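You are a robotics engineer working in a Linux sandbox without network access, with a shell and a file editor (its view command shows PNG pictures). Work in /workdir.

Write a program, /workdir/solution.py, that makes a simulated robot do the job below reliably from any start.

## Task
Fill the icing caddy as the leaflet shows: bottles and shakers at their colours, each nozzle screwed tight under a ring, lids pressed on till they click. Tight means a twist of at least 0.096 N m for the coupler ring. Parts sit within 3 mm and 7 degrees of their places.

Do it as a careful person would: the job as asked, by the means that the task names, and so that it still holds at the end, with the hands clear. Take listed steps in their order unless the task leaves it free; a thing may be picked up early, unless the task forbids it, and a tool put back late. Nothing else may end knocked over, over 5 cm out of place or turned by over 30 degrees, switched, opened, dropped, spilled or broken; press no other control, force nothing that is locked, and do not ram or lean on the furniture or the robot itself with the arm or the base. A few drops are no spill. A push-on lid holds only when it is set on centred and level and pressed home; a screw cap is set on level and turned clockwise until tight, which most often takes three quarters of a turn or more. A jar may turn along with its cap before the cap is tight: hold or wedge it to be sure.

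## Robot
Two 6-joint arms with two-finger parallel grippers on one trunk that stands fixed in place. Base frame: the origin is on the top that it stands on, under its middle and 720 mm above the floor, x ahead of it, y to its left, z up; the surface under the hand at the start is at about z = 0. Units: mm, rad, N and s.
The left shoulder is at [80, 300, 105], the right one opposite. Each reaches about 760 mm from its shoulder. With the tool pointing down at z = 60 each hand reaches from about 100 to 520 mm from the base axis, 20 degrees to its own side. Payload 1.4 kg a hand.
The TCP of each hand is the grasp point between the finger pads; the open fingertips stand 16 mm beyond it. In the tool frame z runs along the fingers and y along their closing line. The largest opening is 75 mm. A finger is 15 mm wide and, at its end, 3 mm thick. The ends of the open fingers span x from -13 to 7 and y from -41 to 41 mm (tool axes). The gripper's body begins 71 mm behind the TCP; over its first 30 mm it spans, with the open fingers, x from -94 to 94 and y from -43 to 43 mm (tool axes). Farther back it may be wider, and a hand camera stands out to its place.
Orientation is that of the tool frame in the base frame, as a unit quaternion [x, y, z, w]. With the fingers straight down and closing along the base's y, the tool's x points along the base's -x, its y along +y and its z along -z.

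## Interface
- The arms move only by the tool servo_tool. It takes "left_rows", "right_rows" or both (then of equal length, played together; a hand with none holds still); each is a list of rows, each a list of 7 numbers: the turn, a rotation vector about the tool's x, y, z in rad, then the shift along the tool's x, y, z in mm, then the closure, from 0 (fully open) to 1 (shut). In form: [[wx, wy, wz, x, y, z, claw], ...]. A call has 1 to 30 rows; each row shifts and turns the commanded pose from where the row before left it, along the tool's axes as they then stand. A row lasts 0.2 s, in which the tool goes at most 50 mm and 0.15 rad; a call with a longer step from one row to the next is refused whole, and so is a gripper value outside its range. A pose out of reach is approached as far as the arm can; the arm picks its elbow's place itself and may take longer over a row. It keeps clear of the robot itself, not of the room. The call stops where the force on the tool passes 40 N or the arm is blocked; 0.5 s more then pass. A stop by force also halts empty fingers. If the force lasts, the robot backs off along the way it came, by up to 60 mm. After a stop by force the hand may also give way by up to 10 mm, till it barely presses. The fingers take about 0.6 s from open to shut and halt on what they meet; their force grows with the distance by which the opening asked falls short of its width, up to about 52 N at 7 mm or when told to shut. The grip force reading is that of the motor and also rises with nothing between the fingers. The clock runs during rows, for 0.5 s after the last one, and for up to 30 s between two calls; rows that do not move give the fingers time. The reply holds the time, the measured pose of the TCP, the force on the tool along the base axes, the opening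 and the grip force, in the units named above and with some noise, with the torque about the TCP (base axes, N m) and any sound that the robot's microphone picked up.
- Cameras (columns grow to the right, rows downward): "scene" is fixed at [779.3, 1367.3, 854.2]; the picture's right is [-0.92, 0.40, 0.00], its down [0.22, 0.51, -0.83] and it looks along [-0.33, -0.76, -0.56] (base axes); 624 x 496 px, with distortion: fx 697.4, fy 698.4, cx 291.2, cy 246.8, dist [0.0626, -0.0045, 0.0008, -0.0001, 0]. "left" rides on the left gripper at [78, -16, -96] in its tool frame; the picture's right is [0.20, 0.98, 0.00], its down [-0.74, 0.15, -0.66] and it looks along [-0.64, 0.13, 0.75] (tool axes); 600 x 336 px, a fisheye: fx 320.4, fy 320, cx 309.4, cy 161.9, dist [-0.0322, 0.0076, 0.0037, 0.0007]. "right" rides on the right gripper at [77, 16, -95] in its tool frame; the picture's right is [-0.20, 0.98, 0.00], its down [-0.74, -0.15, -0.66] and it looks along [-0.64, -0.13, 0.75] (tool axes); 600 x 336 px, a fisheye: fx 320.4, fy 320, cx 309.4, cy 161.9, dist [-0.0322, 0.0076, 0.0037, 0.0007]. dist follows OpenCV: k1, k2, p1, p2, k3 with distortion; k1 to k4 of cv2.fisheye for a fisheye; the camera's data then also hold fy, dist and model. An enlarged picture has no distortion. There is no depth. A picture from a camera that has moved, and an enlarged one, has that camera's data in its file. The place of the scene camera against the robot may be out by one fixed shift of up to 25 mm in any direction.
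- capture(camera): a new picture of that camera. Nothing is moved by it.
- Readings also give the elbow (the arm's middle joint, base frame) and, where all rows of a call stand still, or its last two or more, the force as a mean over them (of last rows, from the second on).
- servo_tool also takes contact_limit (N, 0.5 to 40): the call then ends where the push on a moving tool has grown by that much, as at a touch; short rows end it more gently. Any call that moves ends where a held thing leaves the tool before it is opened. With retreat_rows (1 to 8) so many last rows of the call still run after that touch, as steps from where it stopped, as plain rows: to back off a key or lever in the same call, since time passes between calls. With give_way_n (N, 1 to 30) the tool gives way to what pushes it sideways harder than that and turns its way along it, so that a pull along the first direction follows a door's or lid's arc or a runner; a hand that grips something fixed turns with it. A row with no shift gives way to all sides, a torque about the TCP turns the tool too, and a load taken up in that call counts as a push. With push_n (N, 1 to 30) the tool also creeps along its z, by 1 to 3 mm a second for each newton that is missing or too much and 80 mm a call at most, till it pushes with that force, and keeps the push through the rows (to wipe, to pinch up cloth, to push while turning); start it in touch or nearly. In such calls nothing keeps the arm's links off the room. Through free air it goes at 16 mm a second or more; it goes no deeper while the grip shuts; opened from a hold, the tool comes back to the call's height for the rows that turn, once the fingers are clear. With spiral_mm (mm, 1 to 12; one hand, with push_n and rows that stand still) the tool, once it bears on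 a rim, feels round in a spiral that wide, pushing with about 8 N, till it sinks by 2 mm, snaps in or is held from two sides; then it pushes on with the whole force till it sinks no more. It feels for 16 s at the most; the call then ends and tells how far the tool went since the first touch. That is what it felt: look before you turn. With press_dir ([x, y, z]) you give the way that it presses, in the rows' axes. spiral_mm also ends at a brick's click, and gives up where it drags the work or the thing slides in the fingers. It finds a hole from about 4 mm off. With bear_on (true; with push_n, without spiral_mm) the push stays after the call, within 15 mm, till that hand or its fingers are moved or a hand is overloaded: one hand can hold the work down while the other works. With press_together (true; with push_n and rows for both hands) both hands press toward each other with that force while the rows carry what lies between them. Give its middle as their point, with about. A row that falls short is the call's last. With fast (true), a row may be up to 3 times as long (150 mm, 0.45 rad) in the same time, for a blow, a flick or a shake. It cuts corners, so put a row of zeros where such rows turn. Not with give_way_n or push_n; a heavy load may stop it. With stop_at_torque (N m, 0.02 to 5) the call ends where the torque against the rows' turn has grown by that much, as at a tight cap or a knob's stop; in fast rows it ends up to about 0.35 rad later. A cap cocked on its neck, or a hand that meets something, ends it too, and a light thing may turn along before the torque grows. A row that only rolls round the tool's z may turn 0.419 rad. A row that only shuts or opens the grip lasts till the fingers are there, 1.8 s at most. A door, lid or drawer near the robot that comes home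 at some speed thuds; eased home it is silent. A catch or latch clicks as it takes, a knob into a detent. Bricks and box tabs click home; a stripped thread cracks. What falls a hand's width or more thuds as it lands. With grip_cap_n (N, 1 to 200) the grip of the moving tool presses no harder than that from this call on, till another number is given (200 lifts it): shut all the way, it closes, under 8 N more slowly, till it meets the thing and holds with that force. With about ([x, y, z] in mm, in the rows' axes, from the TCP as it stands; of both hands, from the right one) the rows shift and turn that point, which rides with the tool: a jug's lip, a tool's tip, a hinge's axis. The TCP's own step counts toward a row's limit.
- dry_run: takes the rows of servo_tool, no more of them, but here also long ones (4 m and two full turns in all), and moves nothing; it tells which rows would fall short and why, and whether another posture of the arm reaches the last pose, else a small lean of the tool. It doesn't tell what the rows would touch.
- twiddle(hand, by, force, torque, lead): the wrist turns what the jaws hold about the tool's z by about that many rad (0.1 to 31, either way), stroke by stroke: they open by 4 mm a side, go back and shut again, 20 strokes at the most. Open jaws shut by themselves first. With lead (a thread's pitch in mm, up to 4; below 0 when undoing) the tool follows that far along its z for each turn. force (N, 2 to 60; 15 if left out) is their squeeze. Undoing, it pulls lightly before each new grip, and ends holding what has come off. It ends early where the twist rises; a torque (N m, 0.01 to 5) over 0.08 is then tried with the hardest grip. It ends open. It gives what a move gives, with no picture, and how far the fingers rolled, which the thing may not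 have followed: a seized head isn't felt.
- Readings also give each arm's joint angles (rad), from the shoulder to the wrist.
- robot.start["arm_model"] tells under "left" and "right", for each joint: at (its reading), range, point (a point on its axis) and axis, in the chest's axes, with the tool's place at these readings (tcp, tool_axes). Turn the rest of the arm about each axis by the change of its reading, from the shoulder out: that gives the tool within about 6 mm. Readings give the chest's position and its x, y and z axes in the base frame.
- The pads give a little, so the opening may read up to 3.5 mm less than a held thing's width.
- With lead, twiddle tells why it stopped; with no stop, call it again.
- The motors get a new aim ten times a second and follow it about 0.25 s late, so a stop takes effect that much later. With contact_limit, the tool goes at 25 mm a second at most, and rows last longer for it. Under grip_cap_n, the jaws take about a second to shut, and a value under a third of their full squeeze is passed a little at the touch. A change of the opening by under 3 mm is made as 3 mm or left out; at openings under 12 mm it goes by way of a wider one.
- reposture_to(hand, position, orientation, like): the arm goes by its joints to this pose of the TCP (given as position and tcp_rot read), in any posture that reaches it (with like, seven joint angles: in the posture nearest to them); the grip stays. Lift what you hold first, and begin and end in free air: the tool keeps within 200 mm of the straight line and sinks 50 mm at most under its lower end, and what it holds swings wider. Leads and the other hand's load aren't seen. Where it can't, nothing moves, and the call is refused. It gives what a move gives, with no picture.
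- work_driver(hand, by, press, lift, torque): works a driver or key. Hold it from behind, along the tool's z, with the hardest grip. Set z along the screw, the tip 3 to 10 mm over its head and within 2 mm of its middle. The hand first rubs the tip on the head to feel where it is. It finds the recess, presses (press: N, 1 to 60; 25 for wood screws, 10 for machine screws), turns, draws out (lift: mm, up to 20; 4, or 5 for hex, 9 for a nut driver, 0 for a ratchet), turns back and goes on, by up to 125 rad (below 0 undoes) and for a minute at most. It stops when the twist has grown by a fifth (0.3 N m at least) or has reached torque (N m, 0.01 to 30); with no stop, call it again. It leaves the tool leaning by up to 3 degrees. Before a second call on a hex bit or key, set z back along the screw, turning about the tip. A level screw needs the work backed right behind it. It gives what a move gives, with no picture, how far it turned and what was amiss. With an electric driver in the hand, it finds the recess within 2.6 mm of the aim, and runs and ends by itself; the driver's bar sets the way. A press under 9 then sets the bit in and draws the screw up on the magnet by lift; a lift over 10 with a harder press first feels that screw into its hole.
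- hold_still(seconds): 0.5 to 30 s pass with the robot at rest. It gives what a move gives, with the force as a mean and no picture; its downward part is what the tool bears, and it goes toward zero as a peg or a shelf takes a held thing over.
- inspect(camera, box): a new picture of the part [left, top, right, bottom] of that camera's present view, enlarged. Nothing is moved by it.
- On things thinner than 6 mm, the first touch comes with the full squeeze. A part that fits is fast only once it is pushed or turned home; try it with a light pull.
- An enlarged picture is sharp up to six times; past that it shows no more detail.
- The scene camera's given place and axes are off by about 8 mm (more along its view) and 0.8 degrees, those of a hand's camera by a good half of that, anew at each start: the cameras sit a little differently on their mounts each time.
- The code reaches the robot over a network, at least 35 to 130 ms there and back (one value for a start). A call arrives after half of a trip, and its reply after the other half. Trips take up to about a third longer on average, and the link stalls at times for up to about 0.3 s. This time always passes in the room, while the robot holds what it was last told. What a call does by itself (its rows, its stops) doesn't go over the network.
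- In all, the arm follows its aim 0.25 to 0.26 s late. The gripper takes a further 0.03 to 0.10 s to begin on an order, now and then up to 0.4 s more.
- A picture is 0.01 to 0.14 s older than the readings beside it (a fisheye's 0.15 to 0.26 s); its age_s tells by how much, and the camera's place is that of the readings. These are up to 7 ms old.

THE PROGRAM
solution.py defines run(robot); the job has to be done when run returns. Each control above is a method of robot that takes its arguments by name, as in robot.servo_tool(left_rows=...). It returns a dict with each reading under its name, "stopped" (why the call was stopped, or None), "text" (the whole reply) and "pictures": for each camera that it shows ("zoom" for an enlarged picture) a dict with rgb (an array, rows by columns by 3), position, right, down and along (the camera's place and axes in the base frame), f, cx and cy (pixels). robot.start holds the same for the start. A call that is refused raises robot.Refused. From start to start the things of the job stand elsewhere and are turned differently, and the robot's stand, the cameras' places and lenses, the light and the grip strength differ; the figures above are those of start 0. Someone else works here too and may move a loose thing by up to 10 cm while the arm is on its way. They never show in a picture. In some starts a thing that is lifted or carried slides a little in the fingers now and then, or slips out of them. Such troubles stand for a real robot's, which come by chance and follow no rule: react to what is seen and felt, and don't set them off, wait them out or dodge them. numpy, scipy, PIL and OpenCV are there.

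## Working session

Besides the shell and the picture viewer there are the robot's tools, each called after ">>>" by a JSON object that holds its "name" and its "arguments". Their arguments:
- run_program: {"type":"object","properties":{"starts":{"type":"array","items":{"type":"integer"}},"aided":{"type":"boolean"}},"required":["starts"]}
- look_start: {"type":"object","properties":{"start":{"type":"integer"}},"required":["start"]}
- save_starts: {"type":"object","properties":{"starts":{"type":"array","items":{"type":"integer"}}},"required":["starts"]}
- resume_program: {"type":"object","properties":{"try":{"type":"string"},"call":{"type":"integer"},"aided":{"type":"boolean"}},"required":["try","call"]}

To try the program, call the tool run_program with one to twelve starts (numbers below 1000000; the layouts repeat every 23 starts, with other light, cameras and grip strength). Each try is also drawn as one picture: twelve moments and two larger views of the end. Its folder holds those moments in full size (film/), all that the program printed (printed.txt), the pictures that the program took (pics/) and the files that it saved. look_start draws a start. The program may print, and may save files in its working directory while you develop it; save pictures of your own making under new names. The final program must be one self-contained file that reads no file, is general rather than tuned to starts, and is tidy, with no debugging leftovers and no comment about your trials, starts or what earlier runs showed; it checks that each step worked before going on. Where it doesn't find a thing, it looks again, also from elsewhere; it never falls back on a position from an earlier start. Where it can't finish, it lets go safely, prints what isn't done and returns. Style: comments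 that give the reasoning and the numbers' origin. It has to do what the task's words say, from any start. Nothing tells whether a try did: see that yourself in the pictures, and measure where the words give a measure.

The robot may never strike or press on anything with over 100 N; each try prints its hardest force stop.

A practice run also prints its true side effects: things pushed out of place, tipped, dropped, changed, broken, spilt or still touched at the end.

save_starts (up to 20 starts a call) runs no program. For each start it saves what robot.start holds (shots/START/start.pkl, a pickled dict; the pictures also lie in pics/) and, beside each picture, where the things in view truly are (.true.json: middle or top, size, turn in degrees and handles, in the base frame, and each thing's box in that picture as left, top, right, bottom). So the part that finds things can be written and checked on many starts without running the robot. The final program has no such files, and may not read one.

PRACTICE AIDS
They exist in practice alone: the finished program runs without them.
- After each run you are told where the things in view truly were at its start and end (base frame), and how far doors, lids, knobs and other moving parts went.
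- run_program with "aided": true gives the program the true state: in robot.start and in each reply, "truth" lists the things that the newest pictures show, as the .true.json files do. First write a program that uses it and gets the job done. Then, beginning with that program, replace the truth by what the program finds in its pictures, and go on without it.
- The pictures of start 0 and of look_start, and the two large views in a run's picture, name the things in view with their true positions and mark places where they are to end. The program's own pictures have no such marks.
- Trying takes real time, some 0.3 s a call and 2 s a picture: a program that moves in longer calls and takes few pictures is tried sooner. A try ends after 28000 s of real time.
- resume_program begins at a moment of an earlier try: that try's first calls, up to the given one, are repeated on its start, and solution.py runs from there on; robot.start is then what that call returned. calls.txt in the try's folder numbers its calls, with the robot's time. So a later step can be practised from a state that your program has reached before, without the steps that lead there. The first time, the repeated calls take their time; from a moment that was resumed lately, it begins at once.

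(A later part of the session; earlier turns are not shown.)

```bash
cd /workdir && cat src/c_vision.py src/d_arm.py
```

```text
# ---------------------------------------------------------------------------------------------
# Pictures, and the fit of a shape's edges to a picture
# ---------------------------------------------------------------------------------------------
def camera_pose(picture):
    """The pose that a picture's data give; the axes are rounded there, so they are squared up."""
    U, _, Vt = np.linalg.svd(np.c_[picture["right"], picture["down"], picture["along"]])
    return pose(U @ Vt, picture["position"])


def disc(radius):
    return cv2.getStructuringElement(cv2.MORPH_ELLIPSE, (2 * radius + 1,) * 2)


def all_round(support, ways):
    """The mean of an outline's support, which is low unless its edges show in every direction.
    So a long straight edge, which suits one side of any shape, earns little."""
    groups = np.equal.outer(ways // 2, range(4)).astype(np.float32)
    counts = groups.sum(0)
    means = support @ groups / np.maximum(counts, 1)
    return np.exp(np.log(means + 0.05) @ np.sqrt(counts) / np.sqrt(counts).sum()) - 0.05


class View:
    """A picture with its lens. Points are in the camera's frame."""

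    def __init__(self, picture, scale=1.0):
        self.given = camera_pose(picture)
        self.model, self.dist = picture.get("model"), picture.get("dist")
        self.rgb = picture["rgb"].astype(np.float32)
        self.f = np.array([picture["f"], picture.get("fy", picture["f"])], float)
        self.centre = np.array([picture["cx"], picture["cy"]], float)
        self.size = np.array(self.rgb.shape[1::-1])
        if scale < 0.95:
            size = np.round(self.size * scale).astype(int)
            self.rgb = cv2.resize(self.rgb, tuple(size), interpolation=cv2.INTER_AREA)
            self.f = self.f * size / self.size
            self.centre = (self.centre + 0.5) * size / self.size - 0.5
            self.size = size
        # Logarithmic brightness makes an edge in the shade count like one in the light.
        self.image = cv2.GaussianBlur(100 * np.log(self.rgb + 40), (0, 0), 0.8)
        self.maps = {}

    def pixel(self, points):
        x, y, z = np.moveaxis(points, -1, 0)
        k = self.dist
        if self.model == "fisheye":
            r = np.maximum(np.hypot(x, y), 1e-9)
            angle = np.arctan2(r, z)
            a = np.minimum(angle, 1.3) ** 2
            gain = angle / r * (1 + a * (k[0] + a * (k[1] + a * (k[2] + a * k[3]))))
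        else:
            gain = 1 / np.maximum(z, 1e-3)
            if self.model:  # the tangential terms come to less than half a pixel
                a = np.minimum((x * x + y * y) * gain * gain, 2)
                gain = gain * (1 + a * (k[0] + a * (k[1] + a * k[4])))
        return np.stack([x * gain, y * gain], -1) * self.f + self.centre

    def meets(self, camera, pixel, height):
        """Where the ray through a pixel of an enlarged picture comes down to a height."""
        ray = camera[:3, :3] @ unit(np.r_[(pixel - self.centre) / self.f, 1])
        return camera[:3, 3] + ray * (height - camera[2, 3]) / min(ray[2], -0.1)

    def outline(self, shape, T):
        """A shape's outline at the pose T: points, their pixels, and the normals there."""
        points, tangents = shape.outline(inverse(T)[:3, 3])
        points, tangents = apply(T, points), tangents @ T[:3, :3].T
        keep = np.abs((tangents * unit(points)).sum(1)) < 0.93  # not where seen end on
        points, tangents = points[keep], tangents[keep]
        pixels = self.pixel(points)
        return points, pixels, unit(self.pixel(points + 0.05 * tangents) - pixels)[:, ::-1] * [-1, 1]

    def holds(self, pixels, border=3):
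        return ((pixels > border) & (pixels < self.size - 1 - border)).all(-1)

    def sample(self, layer, pixels):
        grid = pixels.astype(np.float32).reshape(-1, pixels.shape[-2], 2)
        values = cv2.remap(layer, grid, None, cv2.INTER_LINEAR, borderMode=cv2.BORDER_REPLICATE)
        return values.reshape(pixels.shape[:-1] + layer.shape[2:])

    def edge_maps(self, slack):
        """For 8 directions, how surely (0 to 1) such an edge lies within slack pixels."""
        if not self.maps:
            gx, gy = cv2.Sobel(self.image, -1, 1, 0) / 8, cv2.Sobel(self.image, -1, 0, 1) / 8
            xx, xy, yy = (cv2.transform(a, np.ones((1, 3))) for a in (gx * gx, gx * gy, gy * gy))
            power = xx + yy + 1e-6
            # Shadows and highlights have wide slopes; only a narrow crest of slope is an edge.
            crest = cv2.morphologyEx(np.sqrt(power), cv2.MORPH_TOPHAT, disc(2))
            # Most of a picture is plain, so a low quantile of the slope measures the grain.
            self.faint = max(0.8, 2.2 * np.sqrt(np.quantile(power[::3, ::3], 0.35)))
            self.sure = crest ** 2 / (crest ** 2 + np.float32(self.faint) ** 2)
            twice_cos, twice_sin = (xx - yy) / power, 2 * xy / power
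            along = [np.maximum(twice_cos * c + twice_sin * s, 0)
                     for c, s, _ in np.float32([heading(k * np.pi / 4) for k in range(8)])]
            self.maps[0] = np.stack([a * a * a * self.sure for a in along])
        if slack not in self.maps:
            self.maps[slack] = np.stack([
                cv2.blur(cv2.dilate(m, disc(slack - 1)), (2 * slack + 1,) * 2) if slack > 1 else
                cv2.GaussianBlur(m, (3, 3), 0) for m in self.maps[0]])
        return self.maps[slack]

    @staticmethod
    def way(normals):
        return np.round(np.arctan2(normals[:, 1], normals[:, 0]) * 8 / np.pi).astype(int) % 8

    def support(self, pixels, normals, slack):
        """The edge maps' values at pixels, each for the direction of its normal."""
        way = self.way(normals)
        at = np.clip(np.round(pixels).astype(int), 0, self.size - 1)
        return self.edge_maps(slack).take((way * self.size[1] + at[..., 1]) * self.size[0] + at[..., 0])

    def seek(self, pixels, normals, reach):
        """Offset along each normal of the likeliest edge within reach, and its weight."""
        self.edge_maps(0)
        offsets = np.arange(-reach - 1, reach + 1.01, 0.5)
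        line = pixels[:, None] + offsets[:, None] * normals[:, None]
        along = (normals[:, ::-1] * [1, -1])[:, None]
        profile = sum(self.sample(self.image, line + d * along) for d in (-2, 0, 2)) / 3
        slope, offsets = norm(profile[:, 2:] - profile[:, :-2]), offsets[1:-1]
        before, here, after = slope[:, :-2], slope[:, 1:-1], slope[:, 2:]
        sure = self.sample(self.sure, line[:, 2:-2])
        merit = ((here >= before) & (here > after)) * sure * here ** 0.25 \
            * np.exp(-0.5 * (offsets[1:-1] / reach) ** 2)
        best = np.arange(len(pixels)), merit.argmax(1)
        a, b, c = before[best], here[best], after[best]
        offset = offsets[1:-1][best[1]] + 0.25 * (a - c) / np.minimum(a - 2 * b + c, -1e-6)
        found = merit[best] > 0
        return offset * found, found * sure[best]


class Fit:
    """Fits a shape's pose in a camera's frame, given a guess and that guess's covariance.

    hidden(points) tells which points other things cover. Afterwards: pose, score (0 to 1, the
    share of the outline in view that lies on edges), shown (the share that is in view), and the
    measurement in information form (information, pull) about the guess.
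    """

    GRID = 3000  # the most poses that the coarse search tries

    def __init__(self, view, shape, guess, covariance, hidden=None, tries=4):
        self.view, self.shape, self.guess, self.hidden = view, shape, guess, hidden
        values, vectors = np.linalg.eigh(covariance)
        self.root = vectors * np.sqrt(np.maximum(values, 1e-14))
        self.pose, self.score, self.shown, self.merit = guess, 0.0, 0.0, -1.0
        for start in self.search(tries):
            self.refine(start)

    def outline(self, T):
        points, pixels, normals = self.view.outline(self.shape, T)
        keep = self.view.holds(pixels)
        if self.hidden and keep.any():
            keep[keep] = ~self.hidden(points[keep])
        return points[keep], normals[keep], keep.sum() / max(len(keep), 1)

    def flow(self, T, points):
        """The points' pixels, and how these move with a step of the pose."""
        pixels = self.view.pixel(points)
        shift = np.stack([self.view.pixel(points + 0.01 * e) - pixels for e in np.eye(3)], -1) * 100
        return pixels, np.concatenate([np.cross((points - T[:3, 3])[:, None], shift), shift], -1)

    def search(self, tries):
        """The best distinct poses within three standard deviations, from coarse to fine."""
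        points, normals, _ = self.outline(self.guess)
        if len(points) < 12:
            return []
        points, normals = (a[::1 + len(points) // 110] for a in (points, normals))
        pixels, flow = self.flow(self.guess, points)
        across = np.einsum("ni,nij->nj", normals, flow @ self.root) / np.sqrt(len(points))
        _, sigmas, ways = np.linalg.svd(across, full_matrices=False)  # pixels per deviation
        flow = (flow @ self.root @ ways.T).reshape(-1, 6).T
        sigmas = np.maximum(sigmas, 1e-6)
        for slack in (1, 2, 3, 5, 8, 12, 18, 27):
            counts = np.floor(3 * sigmas / (1.3 * slack) + 0.3)
            if np.prod(2 * counts + 1) < 2 * self.GRID:
                break
        z = np.array(list(itertools.product(*(np.arange(-n, n + 1) for n in counts))))
        z = z * 1.3 * slack / sigmas
        z = z[norm(z) < 3.6]
        scatter = np.random.default_rng(0).normal(size=(40, 6)) * np.arange(40).clip(0, 1)[:, None]
        for slack in [s for s in (27, 18, 12, 8, 5, 3, 2, 1) if s <= slack]:
            moved = pixels + (z @ flow).reshape(len(z), -1, 2)
            merit = self.view.support(moved, normals, slack).mean(1) * (1 - 0.008 * norm(z) ** 2)
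            best = []
            while len(best) < (tries if slack == 1 else 30) and merit.max() > 0:
                best.append(z[merit.argmax()])
                merit[norm((z - best[-1]) * sigmas) < max(slack, 2)] = 0
            if not best:
                return []
            z = (np.array(best)[:, None] + scatter * np.minimum(0.4 * slack / sigmas, 0.6))
            z = z.reshape(-1, 6)
        return [b @ ways for b in best]

    def refine(self, z):
        """Pull the outline onto the nearest edges, with a reach that shrinks to two pixels."""
        T = stepped(self.guess, self.root @ z)
        for reach in (5, 3, 2, 2):
            if reach > 2:
                points, normals, shown = self.outline(T)
                if len(points) < 12:
                    return
                on_body = apply(inverse(T), points)
            pixels, flow = self.flow(T, apply(T, on_body))
            offset, sure = self.view.seek(pixels, normals, reach)
            J = np.einsum("ni,nij->nj", normals, flow)
            change = np.zeros(6)
            for _ in range(3):
                miss = offset - J @ self.root @ change
                # Neighbouring points err alike: all count as at most 60 points good to a pixel.
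                weight = sure / (1 + (3 * miss / reach) ** 2) * min(1, 60 / len(points))
                H, g = J.T @ (J * weight[:, None]), J.T @ (weight * offset)
                change = np.linalg.solve(self.root.T @ H @ self.root + np.eye(6),
                                         self.root.T @ g - z)
            before, z = self.root @ z, z + change
            T = stepped(self.guess, self.root @ z)
        on_edge = self.view.support(pixels + offset[:, None] * normals, normals, 0)
        score = all_round(on_edge * np.exp(-0.5 * miss ** 2), self.view.way(normals))
        merit = score * shown ** 0.25 * (1 - 0.006 * z @ z)
        if merit > self.merit:
            self.pose, self.score, self.shown, self.merit = T, score, shown, merit
            self.information, self.pull = H, g + H @ before
# ---------------------------------------------------------------------------------------------
# The arm: its links, and moves that allow for the friction of its joints
# ---------------------------------------------------------------------------------------------
def tool_pose(reply, side):
    return pose(Rotation.from_quat(reply[side + "_tcp_rot"]).as_matrix(), reply[side + "_position"])


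class Chain:
    """An arm's links, as robot.start["arm_model"] gives them. Joints: swing, shoulder, elbow,
    wrist pitch, wrist yaw and roll, counted alike on both arms. Arrays of poses are taken too."""

    SHOULDER, UPPER, FORE, WRIST = 20.0, 264.03, 252.22, 74.02
    CROOK = 0.24  # the forearm's line lies off the elbow's zero by this angle
    TCP = np.array([44.0, 0.0, 166.28])  # from the wrist's centre, so off the roll axis
    LOW = np.array([-2.5, -1.535, 0.035, -1.535, -1.535, -2.059])
    HIGH = np.array([2.5, 2.059, 3.054, 1.535, 1.535, 2.059])

    def __init__(self, side):
        self.base = np.array([60.0, 300.0 if side == "left" else -300.0, 105.0])

    def links(self, q):
        """The shoulder, the elbow, the wrist's two joints, and the tool's pose."""
        q = np.moveaxis(q, -1, 0)
        swing, pitch = about(2, q[0]), q[1] + q[2] + q[3]
        points = [self.base + self.SHOULDER * swing[..., 0]]
        for length, angle in ((self.UPPER, q[1]), (self.FORE, q[1] + q[2] - self.CROOK),
                              (self.WRIST, pitch)):
            points.append(points[-1] + length * (swing @ about(1, angle))[..., 2])
        R = swing @ about(1, pitch) @ about(0, q[4]) @ about(2, q[5])
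        return *points, pose(R, points[-1] + R @ self.TCP)

    def tool(self, q):
        return self.links(q)[-1]

    def joints(self, T):
        """The joint angles of a tool pose; not a number where it lies too far off."""
        wrist = T[..., :3, 3] - T[..., :3, :3] @ self.TCP - self.base
        swing = np.arctan2(wrist[..., 1], wrist[..., 0])
        M = about(2, -swing) @ T[..., :3, :3]
        pitch = np.arctan2(M[..., 0, 2], M[..., 2, 2]) % (2 * np.pi)
        out = norm(wrist[..., :2]) - self.SHOULDER - self.WRIST * np.sin(pitch)
        shoulder, elbow = self.fold(out, wrist[..., 2] - self.WRIST * np.cos(pitch))
        return np.stack([swing, shoulder, elbow, pitch - shoulder - elbow,
                         -np.arcsin(np.clip(M[..., 1, 2], -1, 1)),
                         np.arctan2(M[..., 1, 0], M[..., 1, 1])], -1)

    def fold(self, out, up):
        """The shoulder's and elbow's angles that bring the forearm's end so far from the shoulder."""
        cosine = (out ** 2 + up ** 2 - self.UPPER ** 2 - self.FORE ** 2) / (2 * self.UPPER * self.FORE)
        bend = np.arccos(np.where(np.abs(cosine) < 1, cosine, np.nan))
        offset = np.arctan2(self.FORE * np.sin(bend), self.UPPER + self.FORE * np.cos(bend))
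        return np.arctan2(out, up) - offset, bend + self.CROOK

    def raised(self, q, lift, outward):
        """Postures with the wrist moved up and outward. The hand keeps its pitch while it can."""
        swing, shoulder, elbow, pitch, yaw, roll = np.moveaxis(q, -1, 0)
        fore, pitch = shoulder + elbow - self.CROOK, shoulder + elbow + pitch
        up = self.UPPER * np.cos(shoulder) + self.FORE * np.cos(fore) + lift
        out = self.UPPER * np.sin(shoulder) + self.FORE * np.sin(fore) + outward
        farthest = np.sqrt(np.maximum((self.UPPER + self.FORE - 0.5) ** 2 - up ** 2, 0))
        shoulder, elbow = self.fold(np.minimum(out, farthest), up)
        pitch = np.minimum(pitch - shoulder - elbow, np.maximum(q[..., 3], self.HIGH[3] - 0.04))
        return np.stack(np.broadcast_arrays(swing, shoulder, elbow, pitch, yaw, roll), -1)

    def leeway(self, q):
        """The least angle from a joint to its stop; negative where there is no such posture."""
        return np.nan_to_num(np.minimum(q - self.LOW, self.HIGH - q).min(-1), nan=-1.0)

    def axes(self, q):
        """Each joint's axis, and a point on it."""
        shoulder, elbow, pitch, yaw, T = self.links(q)
        across = heading(q[0] + np.pi / 2)
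        axes = [UP, across, across, across, np.cross(across, unit(yaw - pitch)), T[:3, 2]]
        return np.array(axes), np.array([self.base, shoulder, elbow, pitch, yaw, yaw])

    def motion(self, q):
        """The tool's step for a turn of each joint, as columns."""
        axes, points = self.axes(q)
        return np.r_[axes.T, np.cross(axes, self.tool(q)[:3, 3] - points).T]

    def load(self, q):
        """Gravity's torque (N m) on each joint, from a rough guess at the links' masses."""
        axes, points = self.axes(q)
        masses = ((1, 1.5, points[1:3].mean(0)), (2, 1.0, points[2:4].mean(0)), (3, 0.9, points[4]),
                  (5, 0.5, apply(self.tool(q), [-40, 0, -95])))
        return sum((np.arange(6) <= last) * (np.cross(at - points, -9.81e-3 * kg * UP) * axes).sum(1)
                   for last, kg, at in masses)


class Arm:
    """Moves an arm so that its readings come to the joint angles asked.

    Friction holds a joint until the command leads it by a lag of 10 to 20 mrad, which is 4 to
    8 mm at the tool. So the command is led by that lag, the way that the joint is to move. The
    lag, and an offset that is alike both ways, are learnt from where each move ends.
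    """

    OPEN = 75.0
    STRIDE, TURN = 48.0, 0.145  # just under the most that a row may shift and turn
    BACKLASH = np.array([0.3, 0.3, 0.3, 0.5, 0.5, 1.2]) * DEG  # travel that takes up the play

    def __init__(self, robot, side):
        self.robot, self.side, self.chain = robot, side, Chain(side)
        self.closure, self.play, self.on_move = 0.0, np.zeros(6), None
        self.lag, self.offset = np.array([7, 14, 17, 19, 15, 15]) * 1e-3, np.zeros(6)
        self.q = None
        self.read(robot.start)
        self.command = self.tool

    def read(self, reply, passed=()):
        """Take in a reply; passed holds joint angles that the arm went through on its way."""
        self.reply = reply
        self.opening = reply[self.side + "_opening"]
        self.tool = tool_pose(reply, self.side)
        q, play = self.chain.joints(self.tool), self.play
        steps = np.diff([q if self.q is None else self.q, *passed, q], axis=0)
        for step in steps:
            self.play = np.clip(self.play + 2 * step / self.BACKLASH, -1, 1)
        self.q = q
        if self.on_move:
            self.on_move(np.abs(steps).sum(), np.abs(self.play - play))

    def send(self, commands, passed=(), **options):
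        """Command these joint angles row by row. False if the robot stopped short."""
        rows = []
        for T in self.chain.tool(np.clip(commands, self.chain.LOW + 0.004, self.chain.HIGH - 0.004)):
            step = step_between(self.command, T)
            count = int(max(norm(step[3:]) / self.STRIDE, norm(step[:3]) / self.TURN)) + 1
            for _ in range(count):
                back = self.command[:3, :3].T / count
                rows.append([*(back @ step[:3]), *(back @ step[3:]), self.closure])
                self.command = stepped(self.command, step / count)
        for i in range(0, len(rows), 30):
            part = {self.side + "_rows": np.array(rows[i:i + 30]).tolist()}
            reply = self.robot.servo_tool(**part, **options)
            if reply["stopped"]:
                break
        self.read(reply, () if reply["stopped"] else passed)
        if reply["stopped"]:
            self.command = self.tool
        return not reply["stopped"]

    def timed(self, path, pace):
        """Joint angles a row apart along a path, easing in and out; pace is a share of full speed."""
        path = np.concatenate([np.linspace(a, b, 6, endpoint=False) for a, b in zip(path, path[1:])]
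                              + [path[-1:]])
        T = self.chain.tool(path)
        turns = Rotation.from_matrix(T[1:, :3, :3] @ T[:-1, :3, :3].transpose(0, 2, 1)).magnitude()
        rows = np.maximum(norm(np.diff(T[:, :3, 3], axis=0)) / self.STRIDE, turns / self.TURN)
        rows = np.r_[0, np.cumsum(rows + 1e-9)] / (0.92 * pace)
        k = np.arange(int(rows[-1]) + 3)
        speed = np.minimum(np.minimum((k + 1) / 2, (k[::-1] + 0.5) / 3), 1)
        at = np.cumsum(speed) / speed.sum() * rows[-1]
        return np.stack([np.interp(at, rows, joint) for joint in path.T], 1)

    def follow(self, *legs, learn=True, **options):
        """Go along legs, each a path of joint angles and a pace, with a halt after each."""
        here, rows = self.q, []
        for path, pace in legs:
            rows.append(self.timed(np.vstack([here, path]), pace))
            here = rows[-1][-1]
        ways = []
        for start, leg in zip([self.q] + [leg[-1] for leg in rows], rows):
            # A joint that has next to no way to go is left in the middle of its friction.
            ways.append(np.sign(np.diff(np.vstack([start, leg]), axis=0))
                        * (np.ptp(np.vstack([start, leg]), axis=0) > 1e-3))
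        rows, ways = np.vstack(rows), np.vstack(ways)
        arrived = self.send(rows + self.offset + self.lag * ways, rows[:-1], **options)
        if arrived and learn:
            short = np.clip(here - self.q, -0.02, 0.02) * np.abs(ways[-1])
            self.offset += 0.8 * short
            self.lag = np.clip(self.lag + 0.2 * short * ways[-1], 0.002, 0.03)
        return arrived

    def grip(self, closure, **options):
        self.closure = closure
        row = {self.side + "_rows": [[0.0] * 6 + [float(closure)]]}
        self.read(self.robot.servo_tool(**row, **options))
```

```bash
cd /workdir && cat src/e_world.py src/ee_room.py src/ef_pilot.py
```

```text
# ---------------------------------------------------------------------------------------------
# What is where: one Kalman filter for the arm's errors, the camera's mount and all the things
# ---------------------------------------------------------------------------------------------
class Thing:
    """Something with a pose in its parent's frame (the base frame if it has none)."""

    def __init__(self, shape, index):
        self.shape, self.index = shape, index
        self.parent, self.local = None, np.eye(4)
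        self.kind = self.colour = None


class World:
    """The tool truly lies some degrees off its reading. That is put down to the joints: each has
    an offset, bends under its load, has play, and a slack that changes as the arm moves on.
    The first 24 states are these; then come six for each thing, as a step of its pose."""

    # Expected values and spreads in degrees (per N m for the bending), from views of the caddy.
    EXPECTED = np.array([[0] * 6, [0, 0.12, 0.12, 0.7, 0.7, 0], [0.12, 0, 0, 0.2, 0.25, 0.6], [0] * 6])
    SPREADS = np.array([[0.5, 1.5, 1.5, 2.5, 2.5, 2.5], [0, 0.1, 0.1, 0.6, 0.6, 0],
                        [0.08, 0.05, 0.05, 0.15, 0.15, 0.3], [0.08, 0.1, 0.1, 0.15, 0.15, 0.25]])

    def __init__(self, arm, start):
        self.arm, self.chain, self.things = arm, arm.chain, []
        self.errors = self.EXPECTED.ravel() * DEG
        self.P = np.diag((self.SPREADS.ravel() * DEG) ** 2)
        arm.on_move = self.moved
        self.hand = Thing(Gripper(arm.opening), None)
        model = start["arm_model"][arm.side]
        U, _, Vt = np.linalg.svd(np.transpose(model["tool_axes"]))
        tool = pose(U @ Vt, model["tcp"] + UP * self.chain.base)
        self.given_mount = inverse(tool) @ camera_pose(start["pictures"][arm.side])
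        # The task's figures for how a hand's camera sits on its mount.
        self.camera = self.add(None, self.given_mount, spread(0.35, 0.35, 4.5, 4.5), self.hand)
        self.things.clear()
        self.caddy = self.mat = self.held = None

    def add(self, shape, local, covariance, parent=None):
        taken = [t.index.start for t in self.things]
        start = next(i for i in itertools.count(30 if shape else 24, 6) if i not in taken)
        self.P = np.pad(self.P, (0, max(start + 6 - len(self.P), 0)))
        thing = Thing(shape, slice(start, start + 6))
        self.things.append(thing)
        self.put(thing, local, covariance, parent)
        return thing

    def put(self, thing, local, covariance, parent=None):
        """Forget what was known of a thing's pose, and give it this one."""
        thing.parent, thing.local = parent, local
        self.P[thing.index] = self.P[:, thing.index] = 0
        self.P[thing.index, thing.index] = covariance

    def loosen(self, thing, covariance):
        self.P[thing.index, thing.index] += covariance

    def all(self, kind):
        return [t for t in self.things if t.kind is kind]

    def loose(self, kind=None):
        return [t for t in self.things if t.kind and not t.parent and kind in (None, t.kind)]

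    def resting(self, kind, T, across):
        """A pose set down on what lies under it, with its spread. On the mat's edge it may lean."""
        under = apply(inverse(self.mat.local) @ T, kind.shape.skin)
        outside = box_distance(under[:, :2], MAT.half[:2])[under[:, 2] < under[:, 2].min() + 7]
        edge = outside.min() < across and outside.max() > -across
        floor = MAT.height * (0.5 if edge else outside.min() < 0)
        tilt = 9 if edge else 0.3 if lean(T) < 0.7 else 1
        return shifted(T, UP * (floor - under[:, 2].min())), spread(tilt, 10, across, 2 if edge else 0.3)

    def moved(self, travel, play_taken_up):
        """The slack is a new one after about half a radian of travel, or where play changes sides."""
        keep = np.exp(-travel / 0.5 - 0.1 * play_taken_up)
        self.errors[18:] *= keep
        self.P[18:24] *= keep[:, None]
        self.P[:, 18:24] *= keep
        self.P[18:24, 18:24] += np.diag((1 - keep ** 2) * (self.SPREADS[3] * DEG) ** 2)

    def error_terms(self, q, play):
        return np.hstack([np.eye(6), np.diag(self.chain.load(q)), -np.diag(play), np.eye(6)])

    def true_joints(self, q, play=None):
        return q + self.error_terms(q, self.arm.play if play is None else play) @ self.errors

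    def read_joints(self, true, play=None):
        """The readings at which the joints truly have these angles."""
        return 2 * true - self.true_joints(true, play)

    def usual_error(self):
        """The joints' errors in a usual working posture."""
        q = np.array([0, 0.5, 1.3, 1.3, 0, 0])
        return self.true_joints(q, 0 * q) - q

    def pose(self, thing):
        if thing is self.hand:
            return self.chain.tool(self.true_joints(self.arm.q))
        return self.pose(thing.parent) @ thing.local if thing.parent else thing.local

    def sensitivity(self, thing):
        """The step of a thing's pose in the base frame for a change of each state."""
        J = np.zeros((6, len(self.P)))
        if thing is self.hand:
            q = self.arm.q
            J[:, :24] = self.chain.motion(self.true_joints(q)) @ self.error_terms(q, self.arm.play)
            return J
        R = np.eye(3)
        if thing.parent:
            R, J = self.pose(thing.parent)[:3, :3], self.sensitivity(thing.parent)
            J[3:] += np.cross(J[:3].T, R @ thing.local[:3, 3]).T
        J[:, thing.index] += np.kron(np.eye(2), R)
        return J

    def relative(self, thing, to):
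        """A thing's pose in another's frame, and how it depends on the states."""
        A, B, JA, JB = self.pose(to), self.pose(thing), self.sensitivity(to), self.sensitivity(thing)
        JA[3:] += np.cross(JA[:3].T, B[:3, 3] - A[:3, 3]).T
        return inverse(A) @ B, np.kron(np.eye(2), A[:3, :3].T) @ (JB - JA)

    def correct(self, change):
        self.errors += change[:24]
        for thing in self.things + [self.camera]:
            thing.local = stepped(thing.local, change[thing.index])

    def update(self, thing, to, guess, information, pull):
        """Take in a measurement of a relative pose, given in information form about a guess."""
        done = np.zeros(len(self.P))
        for _ in range(2):
            T, J = self.relative(thing, to)
            gain = self.P @ J.T @ np.linalg.inv(np.eye(6) + information @ J @ self.P @ J.T)
            change = gain @ (pull - information @ (step_between(guess, T) - J @ done))
            self.correct(change - done)
            done = change
        self.P -= gain @ information @ J @ self.P
        self.P = (self.P + self.P.T) / 2

    def cover(self, but):
        """A test of which points in the camera's frame lie behind things other than these."""
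        camera = self.pose(self.camera)
        self.hand.shape.opening = self.arm.opening
        others = [(t.shape, inverse(camera) @ self.pose(t))
                  for t in self.things + [self.hand] if t not in but]

        def hidden(points):
            length, rays, covered = norm(points), unit(points), np.zeros(len(points), bool)
            for shape, T in others:
                middle, size = apply(T, UP * shape.height / 2), shape.size
                along = rays @ middle
                near = (middle @ middle - along ** 2 < (size + 2) ** 2) & (along - size < length - 2)
                if near.any():
                    end = np.minimum(along + size, length - 2)[near, None]
                    at = end - (end - along[near, None] + size) * np.linspace(0, 1, 26) ** 1.5
                    gap = shape.distance(apply(inverse(T), rays[near, None] * at[..., None]))
                    # A margin for the other's own edge, but none where the two things touch.
                    covered[near] |= (gap < np.minimum(0.2 * (length[near, None] - at) - 0.8, 1.5)).any(1)
            return covered
        return hidden

    def fit(self, view, thing, tries=3):
        guess, J = self.relative(thing, self.camera)
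        return Fit(view, thing.shape, guess, J @ self.P @ J.T + self.noise(thing, guess),
                   self.cover([thing]), tries)

    @staticmethod
    def noise(thing, T):
        """What no fit gets below: a shape's size is known to some 0.1 mm, and so its distance."""
        size = thing.shape.radius
        middle = apply(T, UP * thing.shape.height / 2)
        floor = spread(0.06 + 6 / size, 0.06 + 6 / size, 0.15, norm(middle) * (0.001 + 0.08 / size))
        return in_axes(floor, turn_onto(UP, unit(middle)))

    def accept(self, thing, fit):
        soften = np.linalg.inv(np.eye(6) + fit.information @ self.noise(thing, fit.guess))
        self.update(thing, self.camera, fit.guess, soften @ fit.information, soften @ fit.pull)
# ---------------------------------------------------------------------------------------------
# Keeping clear: distances from the arm to all else, and routes. Joint angles are true ones here.
# ---------------------------------------------------------------------------------------------
class Room:
    LIFTS = np.array([0, 12, 25, 40, 57, 76, 98, 122, 150, 180, 215])
    SIDES = np.array([-120, -90, -60, -30, 0, 30, 60])

    def __init__(self, world, start):
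        self.world, self.chain = world, world.chain
        self.unknown = 180.0  # below this height something may stand unseen
        side = "right" if world.arm.side == "left" else "left"
        idle, base = Chain(side), self.chain.base
        *joints, tool = idle.links(idle.joints(tool_pose(start, side)))
        joints += [tool[:3, 3]]
        # Rods as their ends and radius: the mast with its foot, this arm's column, the idle arm.
        self.rods = [(UP * -40, UP * 25, 47), (UP * 25, UP * 70, 38), (UP * 70, np.array([-165, 0, 600]), 22),
                     (base - UP * 105, base, 36), (base - UP * 10, base, 52)]
        self.rods += [(a, b, 100) for a, b in zip(joints, joints[1:])]

    def free(self, points, but=()):
        """The distance from points to the nearest part or the caddy."""
        world = self.world
        return np.min([t.shape.distance(apply(inverse(world.pose(t)), points)) for t in world.things
                       if t not in but and t is not world.mat], 0)

    def gaps(self, q, balls, but=()):
        """For each posture, the least gap to the table or mat, and to everything else.

        The balls ride with the tool. The farther one is from the TCP, the less sure its place.
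        """
        world = self.world
        shoulder, elbow, pitch, yaw, T = self.chain.links(q)
        motor = np.cross(unit(yaw - pitch), about(2, q[:, 0])[..., 1])  # the yaw motor stands out
        links = [(elbow + pitch) / 2, (elbow + 3 * pitch) / 4, pitch, yaw, yaw + 62 * motor]
        hand = apply(T, balls[:, :3])
        points = np.concatenate([hand, np.stack(links, 1)], 1)
        radii = np.r_[balls[:, 3] + 0.04 * np.maximum(norm(balls[:, :3]) - 40, 0), 40, 40, 55, 45, 42]
        below, beside = points[..., 2] - self.unknown, np.full(points.shape[:2], 200.0)
        if world.mat:
            on_mat = apply(inverse(world.mat.local), points)
            below = np.minimum(below, MAT.distance(on_mat))
            # The leaflet stands from 20 mm behind the mat, 270 high and leaning back by 28 degrees.
            leaflet = (on_mat - [0, MAT.half[1] + 12, 0]) @ [0, -np.cos(25 * DEG), np.sin(25 * DEG)]
            beside = np.maximum(leaflet, on_mat[..., 2] - 290)
        solids = [(t.shape, world.pose(t)) for t in world.things
                  if t not in but and t is not world.mat and t is not world.held]
        for shape, at in solids + [(PLATE, pose(p=self.chain.base * [1, 1, 0]))]:
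            near = norm(points - apply(at, UP * shape.height / 2)) < shape.size + radii + 40
            beside[near] = np.minimum(beside[near], shape.distance(apply(inverse(at), points[near])))
        for a, b, radius in self.rods:
            near = segment_distance(T[:, :3, 3], a, b) < radius + 300
            beside[near] = np.minimum(beside[near], segment_distance(points[near], a, b) - radius)
        own = segment_distance(hand, shoulder[:, None], elbow[:, None]) - 30 - balls[:, 3]
        return (below - radii).min(1), np.minimum((beside - radii).min(1), own.min(1))

    def route(self, start, goal, balls, headroom):
        """A path between two postures and its least gap. It is the straight one, with the wrist
        lifted and moved in or out where that keeps it clear and some headroom over the table."""
        probes = apply(self.chain.tool(np.linspace(start, goal, 9)), [[0, 0, 30], [90, 0, -100]])
        count = int(norm(np.diff(probes, axis=0)).sum(0).max() / 24) + 3
        straight = np.linspace(start, goal, count)[:, None, None]
        grid = self.chain.raised(straight, self.LIFTS[:, None], self.SIDES)
        able = self.chain.leeway(grid) > min(self.chain.leeway(straight).min() - 0.01, 0.02)
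        below, beside = np.full((2,) + able.shape, -50.0)
        below[able], beside[able] = self.gaps(grid[able], balls)
        gap = np.minimum(below, beside)
        cost = (1 + self.LIFTS[:, None] / 100 + np.abs(self.SIDES) / 100
                + np.maximum(headroom - below, 0) / 10 + np.exp(np.minimum(22 - gap, 50) / 3))
        first, last = ((i, 0, list(self.SIDES).index(0)) for i in (0, count - 1))
        total = np.full(cost.shape, np.inf)
        for _ in range(count + 2 * len(self.LIFTS) + len(self.SIDES)):
            total = cost + minimum_filter(total, 3)
            total[last] = 0
        cells = [first]
        while cells[-1] != last:
            corner = np.maximum(np.array(cells[-1]) - 1, 0)
            around = total[tuple(slice(a, b + 2) for a, b in zip(corner, cells[-1]))]
            cells.append(tuple(corner + np.unravel_index(around.argmin(), around.shape)))
        cells = tuple(np.transpose(cells))
        path = gaussian_filter1d(grid[cells], 0.8, axis=0, mode="nearest")
        return np.vstack([path[1:-1], goal]), gap[cells][1:].min()
class Trouble(Exception):
    """A step did not work out; the text tells how."""


class Pilot:
    """Brings the hand to true poses, by clear ways."""

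    def __init__(self, world, room):
        self.world, self.room, self.arm, self.chain = world, room, world.arm, world.chain

    def balls(self, opening, load=None, sparse=1):
        """The hand's balls, and those of a load given as a shape and its pose in the hand."""
        balls = Gripper(opening).balls(self.world.camera.local[:3, 3])
        if load:
            skin = apply(load[1], load[0].skin[::3])
            balls = np.vstack([balls, np.c_[skin, np.zeros(len(skin))]])
        return balls[(balls[:, 3] > 0) | (np.arange(len(balls)) % sparse == 0)]

    def here(self):
        return self.world.true_joints(self.arm.q)

    def reach(self, T):
        """The posture for a tool pose. The wrist cannot bend down far enough when it is high or
        far out; then the tool leans outward about the fingertips, as little as will do."""
        world, tips = self.world, apply(T, UP * Gripper.TIP)
        swing = about(2, bearing(tips - self.chain.base))
        R = swing @ about(1, -np.arange(0, 30, 0.25) * DEG) @ swing.T @ T[:3, :3]
        postures = self.chain.joints(pose(R, tips - R[..., 2] * Gripper.TIP))
        able = self.chain.leeway(postures - world.usual_error()) > 0.025
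        if not able.any():
            raise Trouble("a pose is out of reach")
        return postures[able.argmax()]

    def move(self, *legs, **options):
        """Follow legs as the arm does, and notice if the load has been lost."""
        arrived = self.arm.follow(*legs, **options)
        log("move", self.arm.reply, legs[-1][0][-1])
        held = self.world.held
        if held and self.arm.opening < 10:
            self.world.held = None
            self.world.things.remove(held)
            raise Trouble(f"a {held.kind.name} slipped out of the fingers")
        return arrived

    def straight(self, goal, pace, **options):
        """Take the tool along a straight line."""
        world, start = self.world, self.world.pose(self.world.hand)
        step = step_between(start, goal)
        shares = np.linspace(0, 1, int(norm(step[3:]) / 12) + 2)[1:]
        path = [self.reach(stepped(start, share * step)) for share in shares]
        play = np.clip(self.arm.play + 2 * (path[-1] - self.here()) / Arm.BACKLASH, -1, 1)
        return self.move(([world.read_joints(q, play) for q in path], pace), **options)

    def settle(self, goal, rise):
        """Come down on a pose with care. Each joint first draws back by more than its play, so
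        that it comes in as it did the last time, and as it will go on."""
        q, above = self.reach(goal), self.reach(shifted(goal, UP * rise))
        way = np.where(np.abs(q - above) > 2e-4 * rise, np.sign(q - above), 1)
        above -= way * np.maximum(Arm.BACKLASH + 0.003 - np.abs(q - above), 0)
        return self.move(([self.world.read_joints(above, way)], 0.3), ([self.world.read_joints(q, way)], 0.1))

    def travel(self, goal, opening=None):
        """Go to a posture. A load is carried low, so that a slip is only a short fall."""
        held = self.world.held
        balls = self.balls(max(self.arm.opening, opening or 0), held and (held.shape, held.local), 3)
        path, gap = self.room.route(self.here(), goal, balls, 20 if held else 110)
        log("route", len(path), gap)
        if gap < -3:
            raise Trouble("there is no clear way")
        if opening is not None:
            self.arm.closure = 1 - opening / Arm.OPEN
        if not self.move(([self.world.read_joints(q) for q in path], 0.6 if held else 0.9)):
            raise Trouble("the arm met something on its way")

    def lookout(self, point, distance, turn=0.0):
        """Go to where the camera sees a point from about this distance, as steeply as may be,
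        in the part of its view that the shut gripper leaves free. With turn, a view along that
        bearing is liked better."""
        world = self.world
        zenith, azimuth, spin, far, aside = (a.ravel() for a in np.meshgrid(
            np.arange(8, 60, 12) * DEG, np.arange(16) * np.pi / 8, np.arange(16) * np.pi / 8,
            distance * np.array([0.55, 0.75, 1, 1.3]), [-0.45, 0, 0.45]))
        R = about(2, azimuth) @ about(1, np.pi - zenith) @ about(2, spin)
        camera = pose(R @ about(1, aside) @ about(0, -0.31), point - R[..., 2] * far[:, None])
        q = self.chain.joints(camera @ inverse(world.camera.local))
        cost = ((zenith / 0.5) ** 2 + 3 * np.abs(np.log(far / distance)) + np.abs(aside)
                + 0.3 * norm(q - self.here()))
        if turn:
            cost -= 2 * np.sin(zenith) * np.cos(azimuth - turn)
        able = self.chain.leeway(q) > 0.07
        q = q[able][np.argsort(cost[able])[:200]]
        clear = np.minimum(*self.room.gaps(q, self.balls(0, sparse=3))) > 25
        if clear.any():
            self.travel(q[clear.argmax()], 0)
        return clear.any()
```

```bash
cd /workdir && cat src/f_eyes.py src/g_plan.py
```

```text
# ---------------------------------------------------------------------------------------------
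# Looking with the hand's camera
# ---------------------------------------------------------------------------------------------
def scan(view, camera, shape, rests, slack, tiles, size):
    """Poses on the table at which a shape's outline lies best on edges, as (merit, pose).

    Within a tile of the picture the outline hardly changes, so it is only slid about there.
    """
    slides = np.array(list(itertools.product(range(-size // 2, size // 2, slack), repeat=2)))
    to_camera, middle, found = inverse(camera), UP * shape.height / 2, []

    def placed(rest, pixel):
        centre = apply(rest, middle)
        return shifted(rest, view.meets(camera, pixel, centre[2] + MAT.height) - centre)

    for centre, rest in itertools.product(tiles, rests):
        _, pixels, normals = view.outline(shape, to_camera @ placed(rest, centre))
        every = 1 + len(pixels) // 80
        pixels, normals = pixels[::every], normals[::every]
        merit = all_round(view.support(pixels + slides[:, None], normals, slack), view.way(normals))
        found.append((merit.max(), rest, centre + slides[merit.argmax()]))
    found.sort(key=lambda f: -f[0])
    return [(merit, placed(rest, pixel)) for merit, rest, pixel in found[:8]]


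class Eyes:
    """Takes pictures, finds things in them, and tells the world what they show."""

    SEEN = 0.4  # true fits score 0.5 to 0.9; clutter and shadows stay under 0.35

    def __init__(self, robot, pilot):
        self.robot, self.pilot, self.world, self.room = robot, pilot, pilot.world, pilot.room
        self.side = pilot.arm.side
        self.lens = View(robot.start["pictures"][self.side])
        self.labels = self.white = None
        self.random = np.random.default_rng(0)

    def picture(self, points, margin):
        """An enlarged picture of these points of the base frame, with a margin in pixels."""
        world, lens = self.world, self.lens
        pixels = lens.pixel(apply(inverse(world.pose(world.camera)), points))
        middle = np.clip((pixels.max(0) + pixels.min(0)) / 2, 20, lens.size - 20)
        # The picture is a square round the box, so the box may be cut short at the view's edge.
        half = np.minimum(min(np.ptp(pixels, axis=0).max() / 2 + margin, 170),
                          np.minimum(middle, lens.size - middle))
        box = [int(n) for n in (*(middle - half), *(middle + half))]
        picture = self.robot.inspect(camera=self.side, box=box)["pictures"]["zoom"]
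        # The camera's place in a picture's data is a finer reading of the arm than the tool's.
        world.arm.q = world.chain.joints(camera_pose(picture) @ inverse(world.given_mount))
        return picture

    def refit(self, view, thing, least=0.15):
        """Fit a thing where it is thought to be. True if it is seen, False if it is not there,
        None if too little of it is in view to tell."""
        fit = self.world.fit(view, thing)
        log("fit", thing, fit, view)
        if fit.shown < least:
            return None
        if fit.score >= self.SEEN:
            self.world.accept(thing, fit)
        return bool(fit.score >= self.SEEN)

    def look(self, *things, also=()):
        """Fit these things in one picture, which shows the points also besides the parts."""
        points = [apply(self.world.pose(t), t.shape.skin) for t in things if t.kind]
        view = View(self.picture(np.vstack([*points, *also]), 18))
        return [self.refit(view, thing, 0.15 if thing.kind else 0.05) for thing in things]

    def look_at_fingers(self):
        """Learn how the camera sits on the hand."""
        hand = self.world.hand
        hand.shape.opening = self.world.arm.opening
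        picture = self.picture(apply(self.world.pose(hand), hand.shape.outline(UP)[0]), 10)
        return self.refit(View(picture), hand)

    def colour(self, view, T, points, but):
        """The median colour at points of a thing with the pose T in the camera's frame."""
        points = apply(T, points)
        free = view.holds(view.pixel(points)) & ~self.world.cover(but)(points)
        if free.mean() < 0.4:
            return None
        return unit(np.median(view.sample(view.rgb, view.pixel(points[free])), 0))

    def find_caddy(self, points):
        """Seek the caddy round each of these points in turn, and read its labels."""
        world = self.world
        for point in points:
            if self.pilot.lookout(point, 430) and self.spot_caddy(self.picture([point], 170)):
                if self.labels is not None:
                    return
                point = world.caddy.local[:3, 3]
                for turn in (0, 2, 4):
                    if self.pilot.lookout(point, 380, turn) and self.read_labels():
                        return
        raise Trouble("the caddy is not to be seen")

    def spot_caddy(self, picture):
        """Seek the caddy at any turn. Till it is found, the camera may be 5 degrees off."""
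        world, view = self.world, View(picture, 0.45)
        camera = world.pose(world.camera)
        rests = [pose(about(2, a * DEG)) for a in range(0, 360, 6)]
        tiles = itertools.product(*(range(34, n, 68) for n in view.size))
        doubt = in_axes(spread(3, 2, 5, 12), camera[:3, :3].T)
        cover = world.cover([t for t in world.things if t.parent or not t.kind])
        fits = [Fit(view, CADDY, inverse(camera) @ T, doubt, cover, 2)
                for _, T in scan(view, camera, CADDY, rests, 4, tiles, 68)]
        fit = Fit(View(picture), CADDY, max(fits, key=lambda f: f.merit).pose, doubt / 10, cover)
        log("caddy", fit.score, fit.shown)
        if fit.score < 0.55 or fit.shown < 0.6:
            return False
        T = camera @ fit.pose
        level = pose(about(2, bearing(T[:3, 0])), [*T[:2, 3], MAT.height]), spread(0.05, 10, 40, 0.3)
        world.caddy = world.caddy or world.add(CADDY, *level)
        world.put(world.caddy, *level)
        world.accept(world.caddy, fit)
        if not world.mat:  # it lies square under the caddy, with more of it to the left
            world.mat = world.add(MAT, world.caddy.local @ pose(p=[-104.5, -17, -MAT.height]),
                                  spread(0.02, 1, 8, 0.1))
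        return True

    def read_labels(self):
        """The seven labels' colours, and the caddy's own white beside them."""
        caddy = self.world.caddy
        view = View(self.picture(apply(caddy.local, CADDY.border[0]), 8))
        if self.refit(view, caddy):
            T, patch = self.world.relative(caddy, self.world.camera)[0], rectangle(UP * 0, (10, 2.5), 3)[0]
            colours = [self.colour(view, T, at + patch, [caddy])
                       for at in (*CADDY.labels, [32.5, -15, CADDY.height])]
            if all(c is not None for c in colours):
                self.labels, self.white = np.array(colours[:7]), colours[7]
        return self.labels is not None

    def plausible(self, kind, colour):
        """Bottles and shakers have a label's colour, rings are as white as the caddy, lids teal."""
        if colour is None:
            return False
        if kind in (BOTTLES, SHAKERS):
            labels = self.labels[:4] if kind is BOTTLES else self.labels[4:]
            return norm(labels - colour).min() < 0.27
        red, green, _ = colour / self.white
        return {RINGS: norm(colour - self.white) < 0.13, LIDS: green > 1.15 * red,
                NOZZLES: green < 1.15 * red}[kind]

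    def vacant(self, points):
        """Whether loose parts could lie at these points of the table."""
        world = self.world
        on_mat, from_base = apply(inverse(world.mat.local), points), points - world.chain.base * [1, 1, 0]
        return ((on_mat[..., 1] < MAT.half[1] + 60) & (MAT.distance(on_mat) < 300) & (norm(from_base) < 800)
                & (box_distance(from_base[..., :2], PLATE.half[:2]) > 0) & (norm(points[..., :2]) > 45)
                & (box_distance(apply(inverse(world.caddy.local), points)[..., :2], CADDY.half[:2]) > 0))

    def in_sight(self, points):
        """Whether neither a thing nor the robot stands between the camera and these points."""
        world = self.world
        camera = world.pose(world.camera)
        sights = np.linspace(camera[:3, 3], points, 20)
        shoulder, elbow, *_ = world.chain.links(world.arm.q)
        gaps = [segment_distance(sights, a, b).min(0) - radius
                for a, b, radius in [*self.room.rods, (shoulder, elbow, 40)]]
        return (np.min(gaps, 0) > 0) & ~world.cover([world.mat])(apply(inverse(camera), points))

    def marks(self, view):
        """Points over the table round which edges run every way, the plainest first. Parts come
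        to 0.065 and more on this measure, the grain of wood and of the picture to 0.04."""
        maps, camera = view.edge_maps(0), self.world.pose(self.world.camera)
        busy = np.min([cv2.GaussianBlur(a + b, (0, 0), 9) for a, b in zip(maps[::2], maps[1::2])], 0)
        rows, columns = np.nonzero((busy == cv2.dilate(busy, disc(12))) & (busy > 0.05))
        pixels = np.c_[columns, rows][np.argsort(-busy[rows, columns])]
        return [view.meets(camera, pixel, 20) for pixel in pixels]

    def unexplained(self, mark):
        """Whether a mark is in the open, and not on or at the edge of something known."""
        return self.vacant(mark) and self.in_sight(mark + circle(4, UP * 0, 6)[0]).all() \
            and self.room.free(mark - UP * 12) > 3

    def identify(self, picture, mark, tilts):
        """Add the part that lies at a mark, if there is one. Of the shapes that fit, the one
        that accounts for the most edge is taken. It may have fallen in one of so many ways."""
        world, fine, coarse = self.world, View(picture), View(picture, 0.45)
        camera = world.pose(world.camera)
        at = apply(inverse(camera), mark)
        guesses, found = [], []
        for kind in KINDS:
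            size = int(1.7 * kind.shape.size * coarse.f[0] / at[2])
            for rests in [kind.standing] + kind.fallen[:tilts[kind]]:
                best = scan(coarse, camera, kind.shape, rests, 2 + size // 100, [coarse.pixel(at)], size)
                guesses += [(merit, kind, T) for merit, T in best[:2] if merit > 0.12]
        for _, kind, T in sorted(guesses, key=lambda guess: -guess[0])[:7]:
            if self.room.free(apply(T, UP * kind.shape.height / 2)) < 0.5 * kind.shape.radius:
                continue
            T, doubt = world.resting(kind, T, 2)
            fit = Fit(fine, kind.shape, inverse(camera) @ T,
                      in_axes(doubt + spread(0.5, 0, 0, 3), camera[:3, :3].T), world.cover([]), 2)
            colour = self.colour(fine, fit.pose, kind.paint, [])
            log("guess", kind, fit, fine, colour)
            if fit.score > self.SEEN and fit.shown > 0.55 and self.plausible(kind, colour):
                found.append(((fit.score - 0.3) * len(fit.outline(fit.pose)[0]) ** 0.5, kind, T, doubt, fit, colour))
        if found:
            _, kind, T, doubt, fit, colour = max(found, key=lambda f: f[0])
            thing = world.add(kind.shape, T, doubt + spread(0, 0, 20, 0))
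            thing.kind, thing.colour = kind, colour
            world.accept(thing, fit)
            log("found", thing, fit, fine)
        return bool(found)

    def survey(self, point, tilts):
        """From where the arm is, check on what is known round a point and seek what is not."""
        world, view = self.world, View(self.picture([point], 145))
        self.refit(view, world.caddy)
        self.refit(view, world.mat, 0.1)
        for thing in world.loose():
            if self.refit(view, thing, 0.7) is False and self.look(thing) == [False]:
                world.things.remove(thing)
        tried, picture, centre = [], None, None
        for mark in self.marks(view):
            if self.unexplained(mark) and all(norm(mark - other) > 18 for other in tried):
                if picture is None or norm(mark - centre) > 30:
                    picture, centre = self.picture(circle(80, mark, 8)[0], 0), mark
                if not self.identify(picture, mark, tilts):
                    tried.append(mark)
        return view

    def search(self, kinds, near=None):
        """Look the table over till all parts of these kinds are known, beginning near a point
        or else on the mat. What a first round misses is sought from nearer and from aside."""
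        world = self.world
        spots = apply(world.mat.local, list(itertools.product(range(-600, 601, 40), range(-420, 181, 40), [10])))
        spots = spots[self.vacant(spots)]
        far = MAT.distance(apply(inverse(world.mat.local), spots)) if near is None else norm(spots - near)
        close = norm(spots[:, None] - spots) < 140  # what one picture is sure to cover
        for again in range(3):
            # Rings, lids and bottles stand unless they were dropped; the others may lie anyway.
            tilts = {kind: 2 if kind in kinds and (again or near is not None) else
                     int(kind in (NOZZLES, SHAKERS)) for kind in KINDS}
            unseen = np.exp(-np.maximum(far, 0) / 100)
            for _ in range(14):
                if all(len(world.all(kind)) >= kind.count for kind in kinds):
                    return True
                best = (close @ unseen).argmax()
                turn = self.random.uniform(0, 2 * np.pi) if again else 0
                if self.pilot.lookout(spots[best], 300 if again else 380, turn):
                    view = self.survey(spots[best], tilts)
                    pixels = view.pixel(apply(inverse(world.pose(world.camera)), spots))
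                    unseen[view.holds(pixels, 35) & self.in_sight(spots)] = 0
                unseen[close[best]] *= 0.3
        return all(len(world.all(kind)) >= kind.count for kind in kinds)
# ---------------------------------------------------------------------------------------------
# How to take a part and where to set it down
# ---------------------------------------------------------------------------------------------
def squared(kind, T):
    """The pose of a round part spun about its axis till its y is level."""
    if kind is BOTTLES or np.sin(lean(T)) < 0.05:
        return T
    return pose(about(2, bearing(T[:3, 2])) @ about(1, lean(T)), T[:3, 3])


class Planner:
    """A part goes straight to its place if one nearly upright grasp suits both ends. If it lies,
    or is too far off for that, it is first set down on the mat, more than once if need be."""

    ROOM = 6.0  # mm between an open finger and the part: three times the arm's usual miss
    HALT = 6.0  # what a halt on the mat costs, against the costs of poor grasps

    def __init__(self, pilot):
        self.pilot, self.world, self.room, self.chain = pilot, pilot.world, pilot.room, pilot.chain

    def costs(self, tools, balls, but, rise=0.0):
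        """How poor each tool pose is: infinite if it, or one so much higher, cannot be had."""
        error = self.world.usual_error()
        q = self.chain.joints(tools)
        leeway = np.minimum(self.chain.leeway(q - error),
                            self.chain.leeway(self.chain.joints(shifted(tools, UP * rise)) - error))
        able = (leeway > 0.035) & (tools[..., 2, 2] < -0.25)
        cost = np.full(able.shape, np.inf)
        if able.any():
            q, tools = q[able], tools[able]
            below, beside = self.room.gaps(q, balls, but)
            cost[able] = np.where(
                (below > 0.3) & (beside > 0.5),
                8 * np.exp(-beside / 4) + 3 * np.exp(-below / 1.5) + 0.1 / leeway[able]
                + 4 * (1 + tools[:, 2, 2]) + 6 * tools[:, 2, 1] ** 2 + 0.15 * q[:, 5] ** 2, np.inf)
        return cost

    def grasps(self, thing, T, rise=0.0):
        """For each band and pitch, the cost and the tool's pose at the best spin, were the part at T."""
        costs, tools = [], []
        for band in thing.kind.bands:
            options = squared(thing.kind, T) @ band.tools
            cost = self.costs(options, self.pilot.balls(band.width + 2 * self.ROOM), [thing], rise)
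            costs += list(cost.min(1))
            tools += [(band, row[i]) for row, i in zip(options, cost.argmin(1))]
        return np.array(costs), tools

    def halts(self, thing):
        """Poses at which the part could be let go on the mat, each with the one that it comes
        to rest in. They lie in the open, in easy reach, and near the part."""
        world, kind = self.world, thing.kind
        spots = apply(world.mat.local, list(itertools.product(
            range(-345, 346, 15), range(-105, 76, 15), [MAT.height])))
        free = np.minimum(self.room.free(spots + UP * 8, [thing]), 90)
        cost = (np.abs(norm(spots - self.chain.base) - 390) / 60 - free / 15 + 50 * (free < 35)
                + norm(spots - world.pose(thing)[:3, 3]) / 300)
        leans = [(0, 0)]
        if lean(world.pose(thing)) > 0.7:
            leans += [(kind.rights, 0), (kind.tilts[0],) * 2]
        for _ in range(3):
            spot = spots[cost.argmin()]
            cost += 60 * (norm(spots - spot) < 70)
            outward = bearing(spot - self.chain.base) / DEG
            for (tilt, rest), turn in itertools.product(leans, range(0, 360, 30)):
                if tilt or not turn:
                    poses = [laid(kind.shape, a, outward + turn) for a in (tilt, rest)]
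                    yield [shifted(T, spot - UP * 0 - apply(T, UP * kind.shape.height / 2) * [1, 1, 0]) for T in poses]

    def plan(self, thing, place, halting):
        """The cost, the band and tool pose to take the part with, and its first halt if any."""
        kind, T = thing.kind, self.world.pose(thing)
        pitches = np.abs(np.concatenate([band.pitches for band in kind.bands]))
        first = np.arange(len(pitches)) < len(kind.bands[0].pitches)
        last = self.grasps(thing, place.seat(self.world), place.entry + 3)[0]
        last = np.where(first & (pitches <= place.pitch), last, np.inf)
        now, tools = self.grasps(thing, T)
        if not halting:
            best = (now + last).argmin()
            return (now + last)[best], *tools[best], None
        halts = list(self.halts(thing))
        put = np.array([self.grasps(thing, a)[0] for a, _ in halts])
        take = np.array([self.grasps(thing, b)[0] for _, b in halts])
        onward = (take + last).min(1)  # the cost from each halt to the end
        for _ in range(2):
            onward = np.minimum(onward, (take + (put + onward[:, None]).min(0)).min(1) + self.HALT)
        total = now + put + onward[:, None] + self.HALT
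        halt, best = np.unravel_index(total.argmin(), total.shape)
        return total.min(), *tools[best], halts[halt][0]

    def delivery(self, thing, T, band, rise):
        """The held part's pose like T but for a spin about its axis, whichever suits the arm."""
        count = 4 if thing.kind is BOTTLES and (rise or lean(T) > 0.7) else 72
        poses = T @ pose(about(2, np.arange(count) * 2 * np.pi / count))
        cost = self.costs(poses @ inverse(thing.local), self.pilot.balls(band.width + 2 * self.ROOM), [thing], rise)
        if np.isinf(cost.min()):
            return None
        return poses[cost.argmin()]
```

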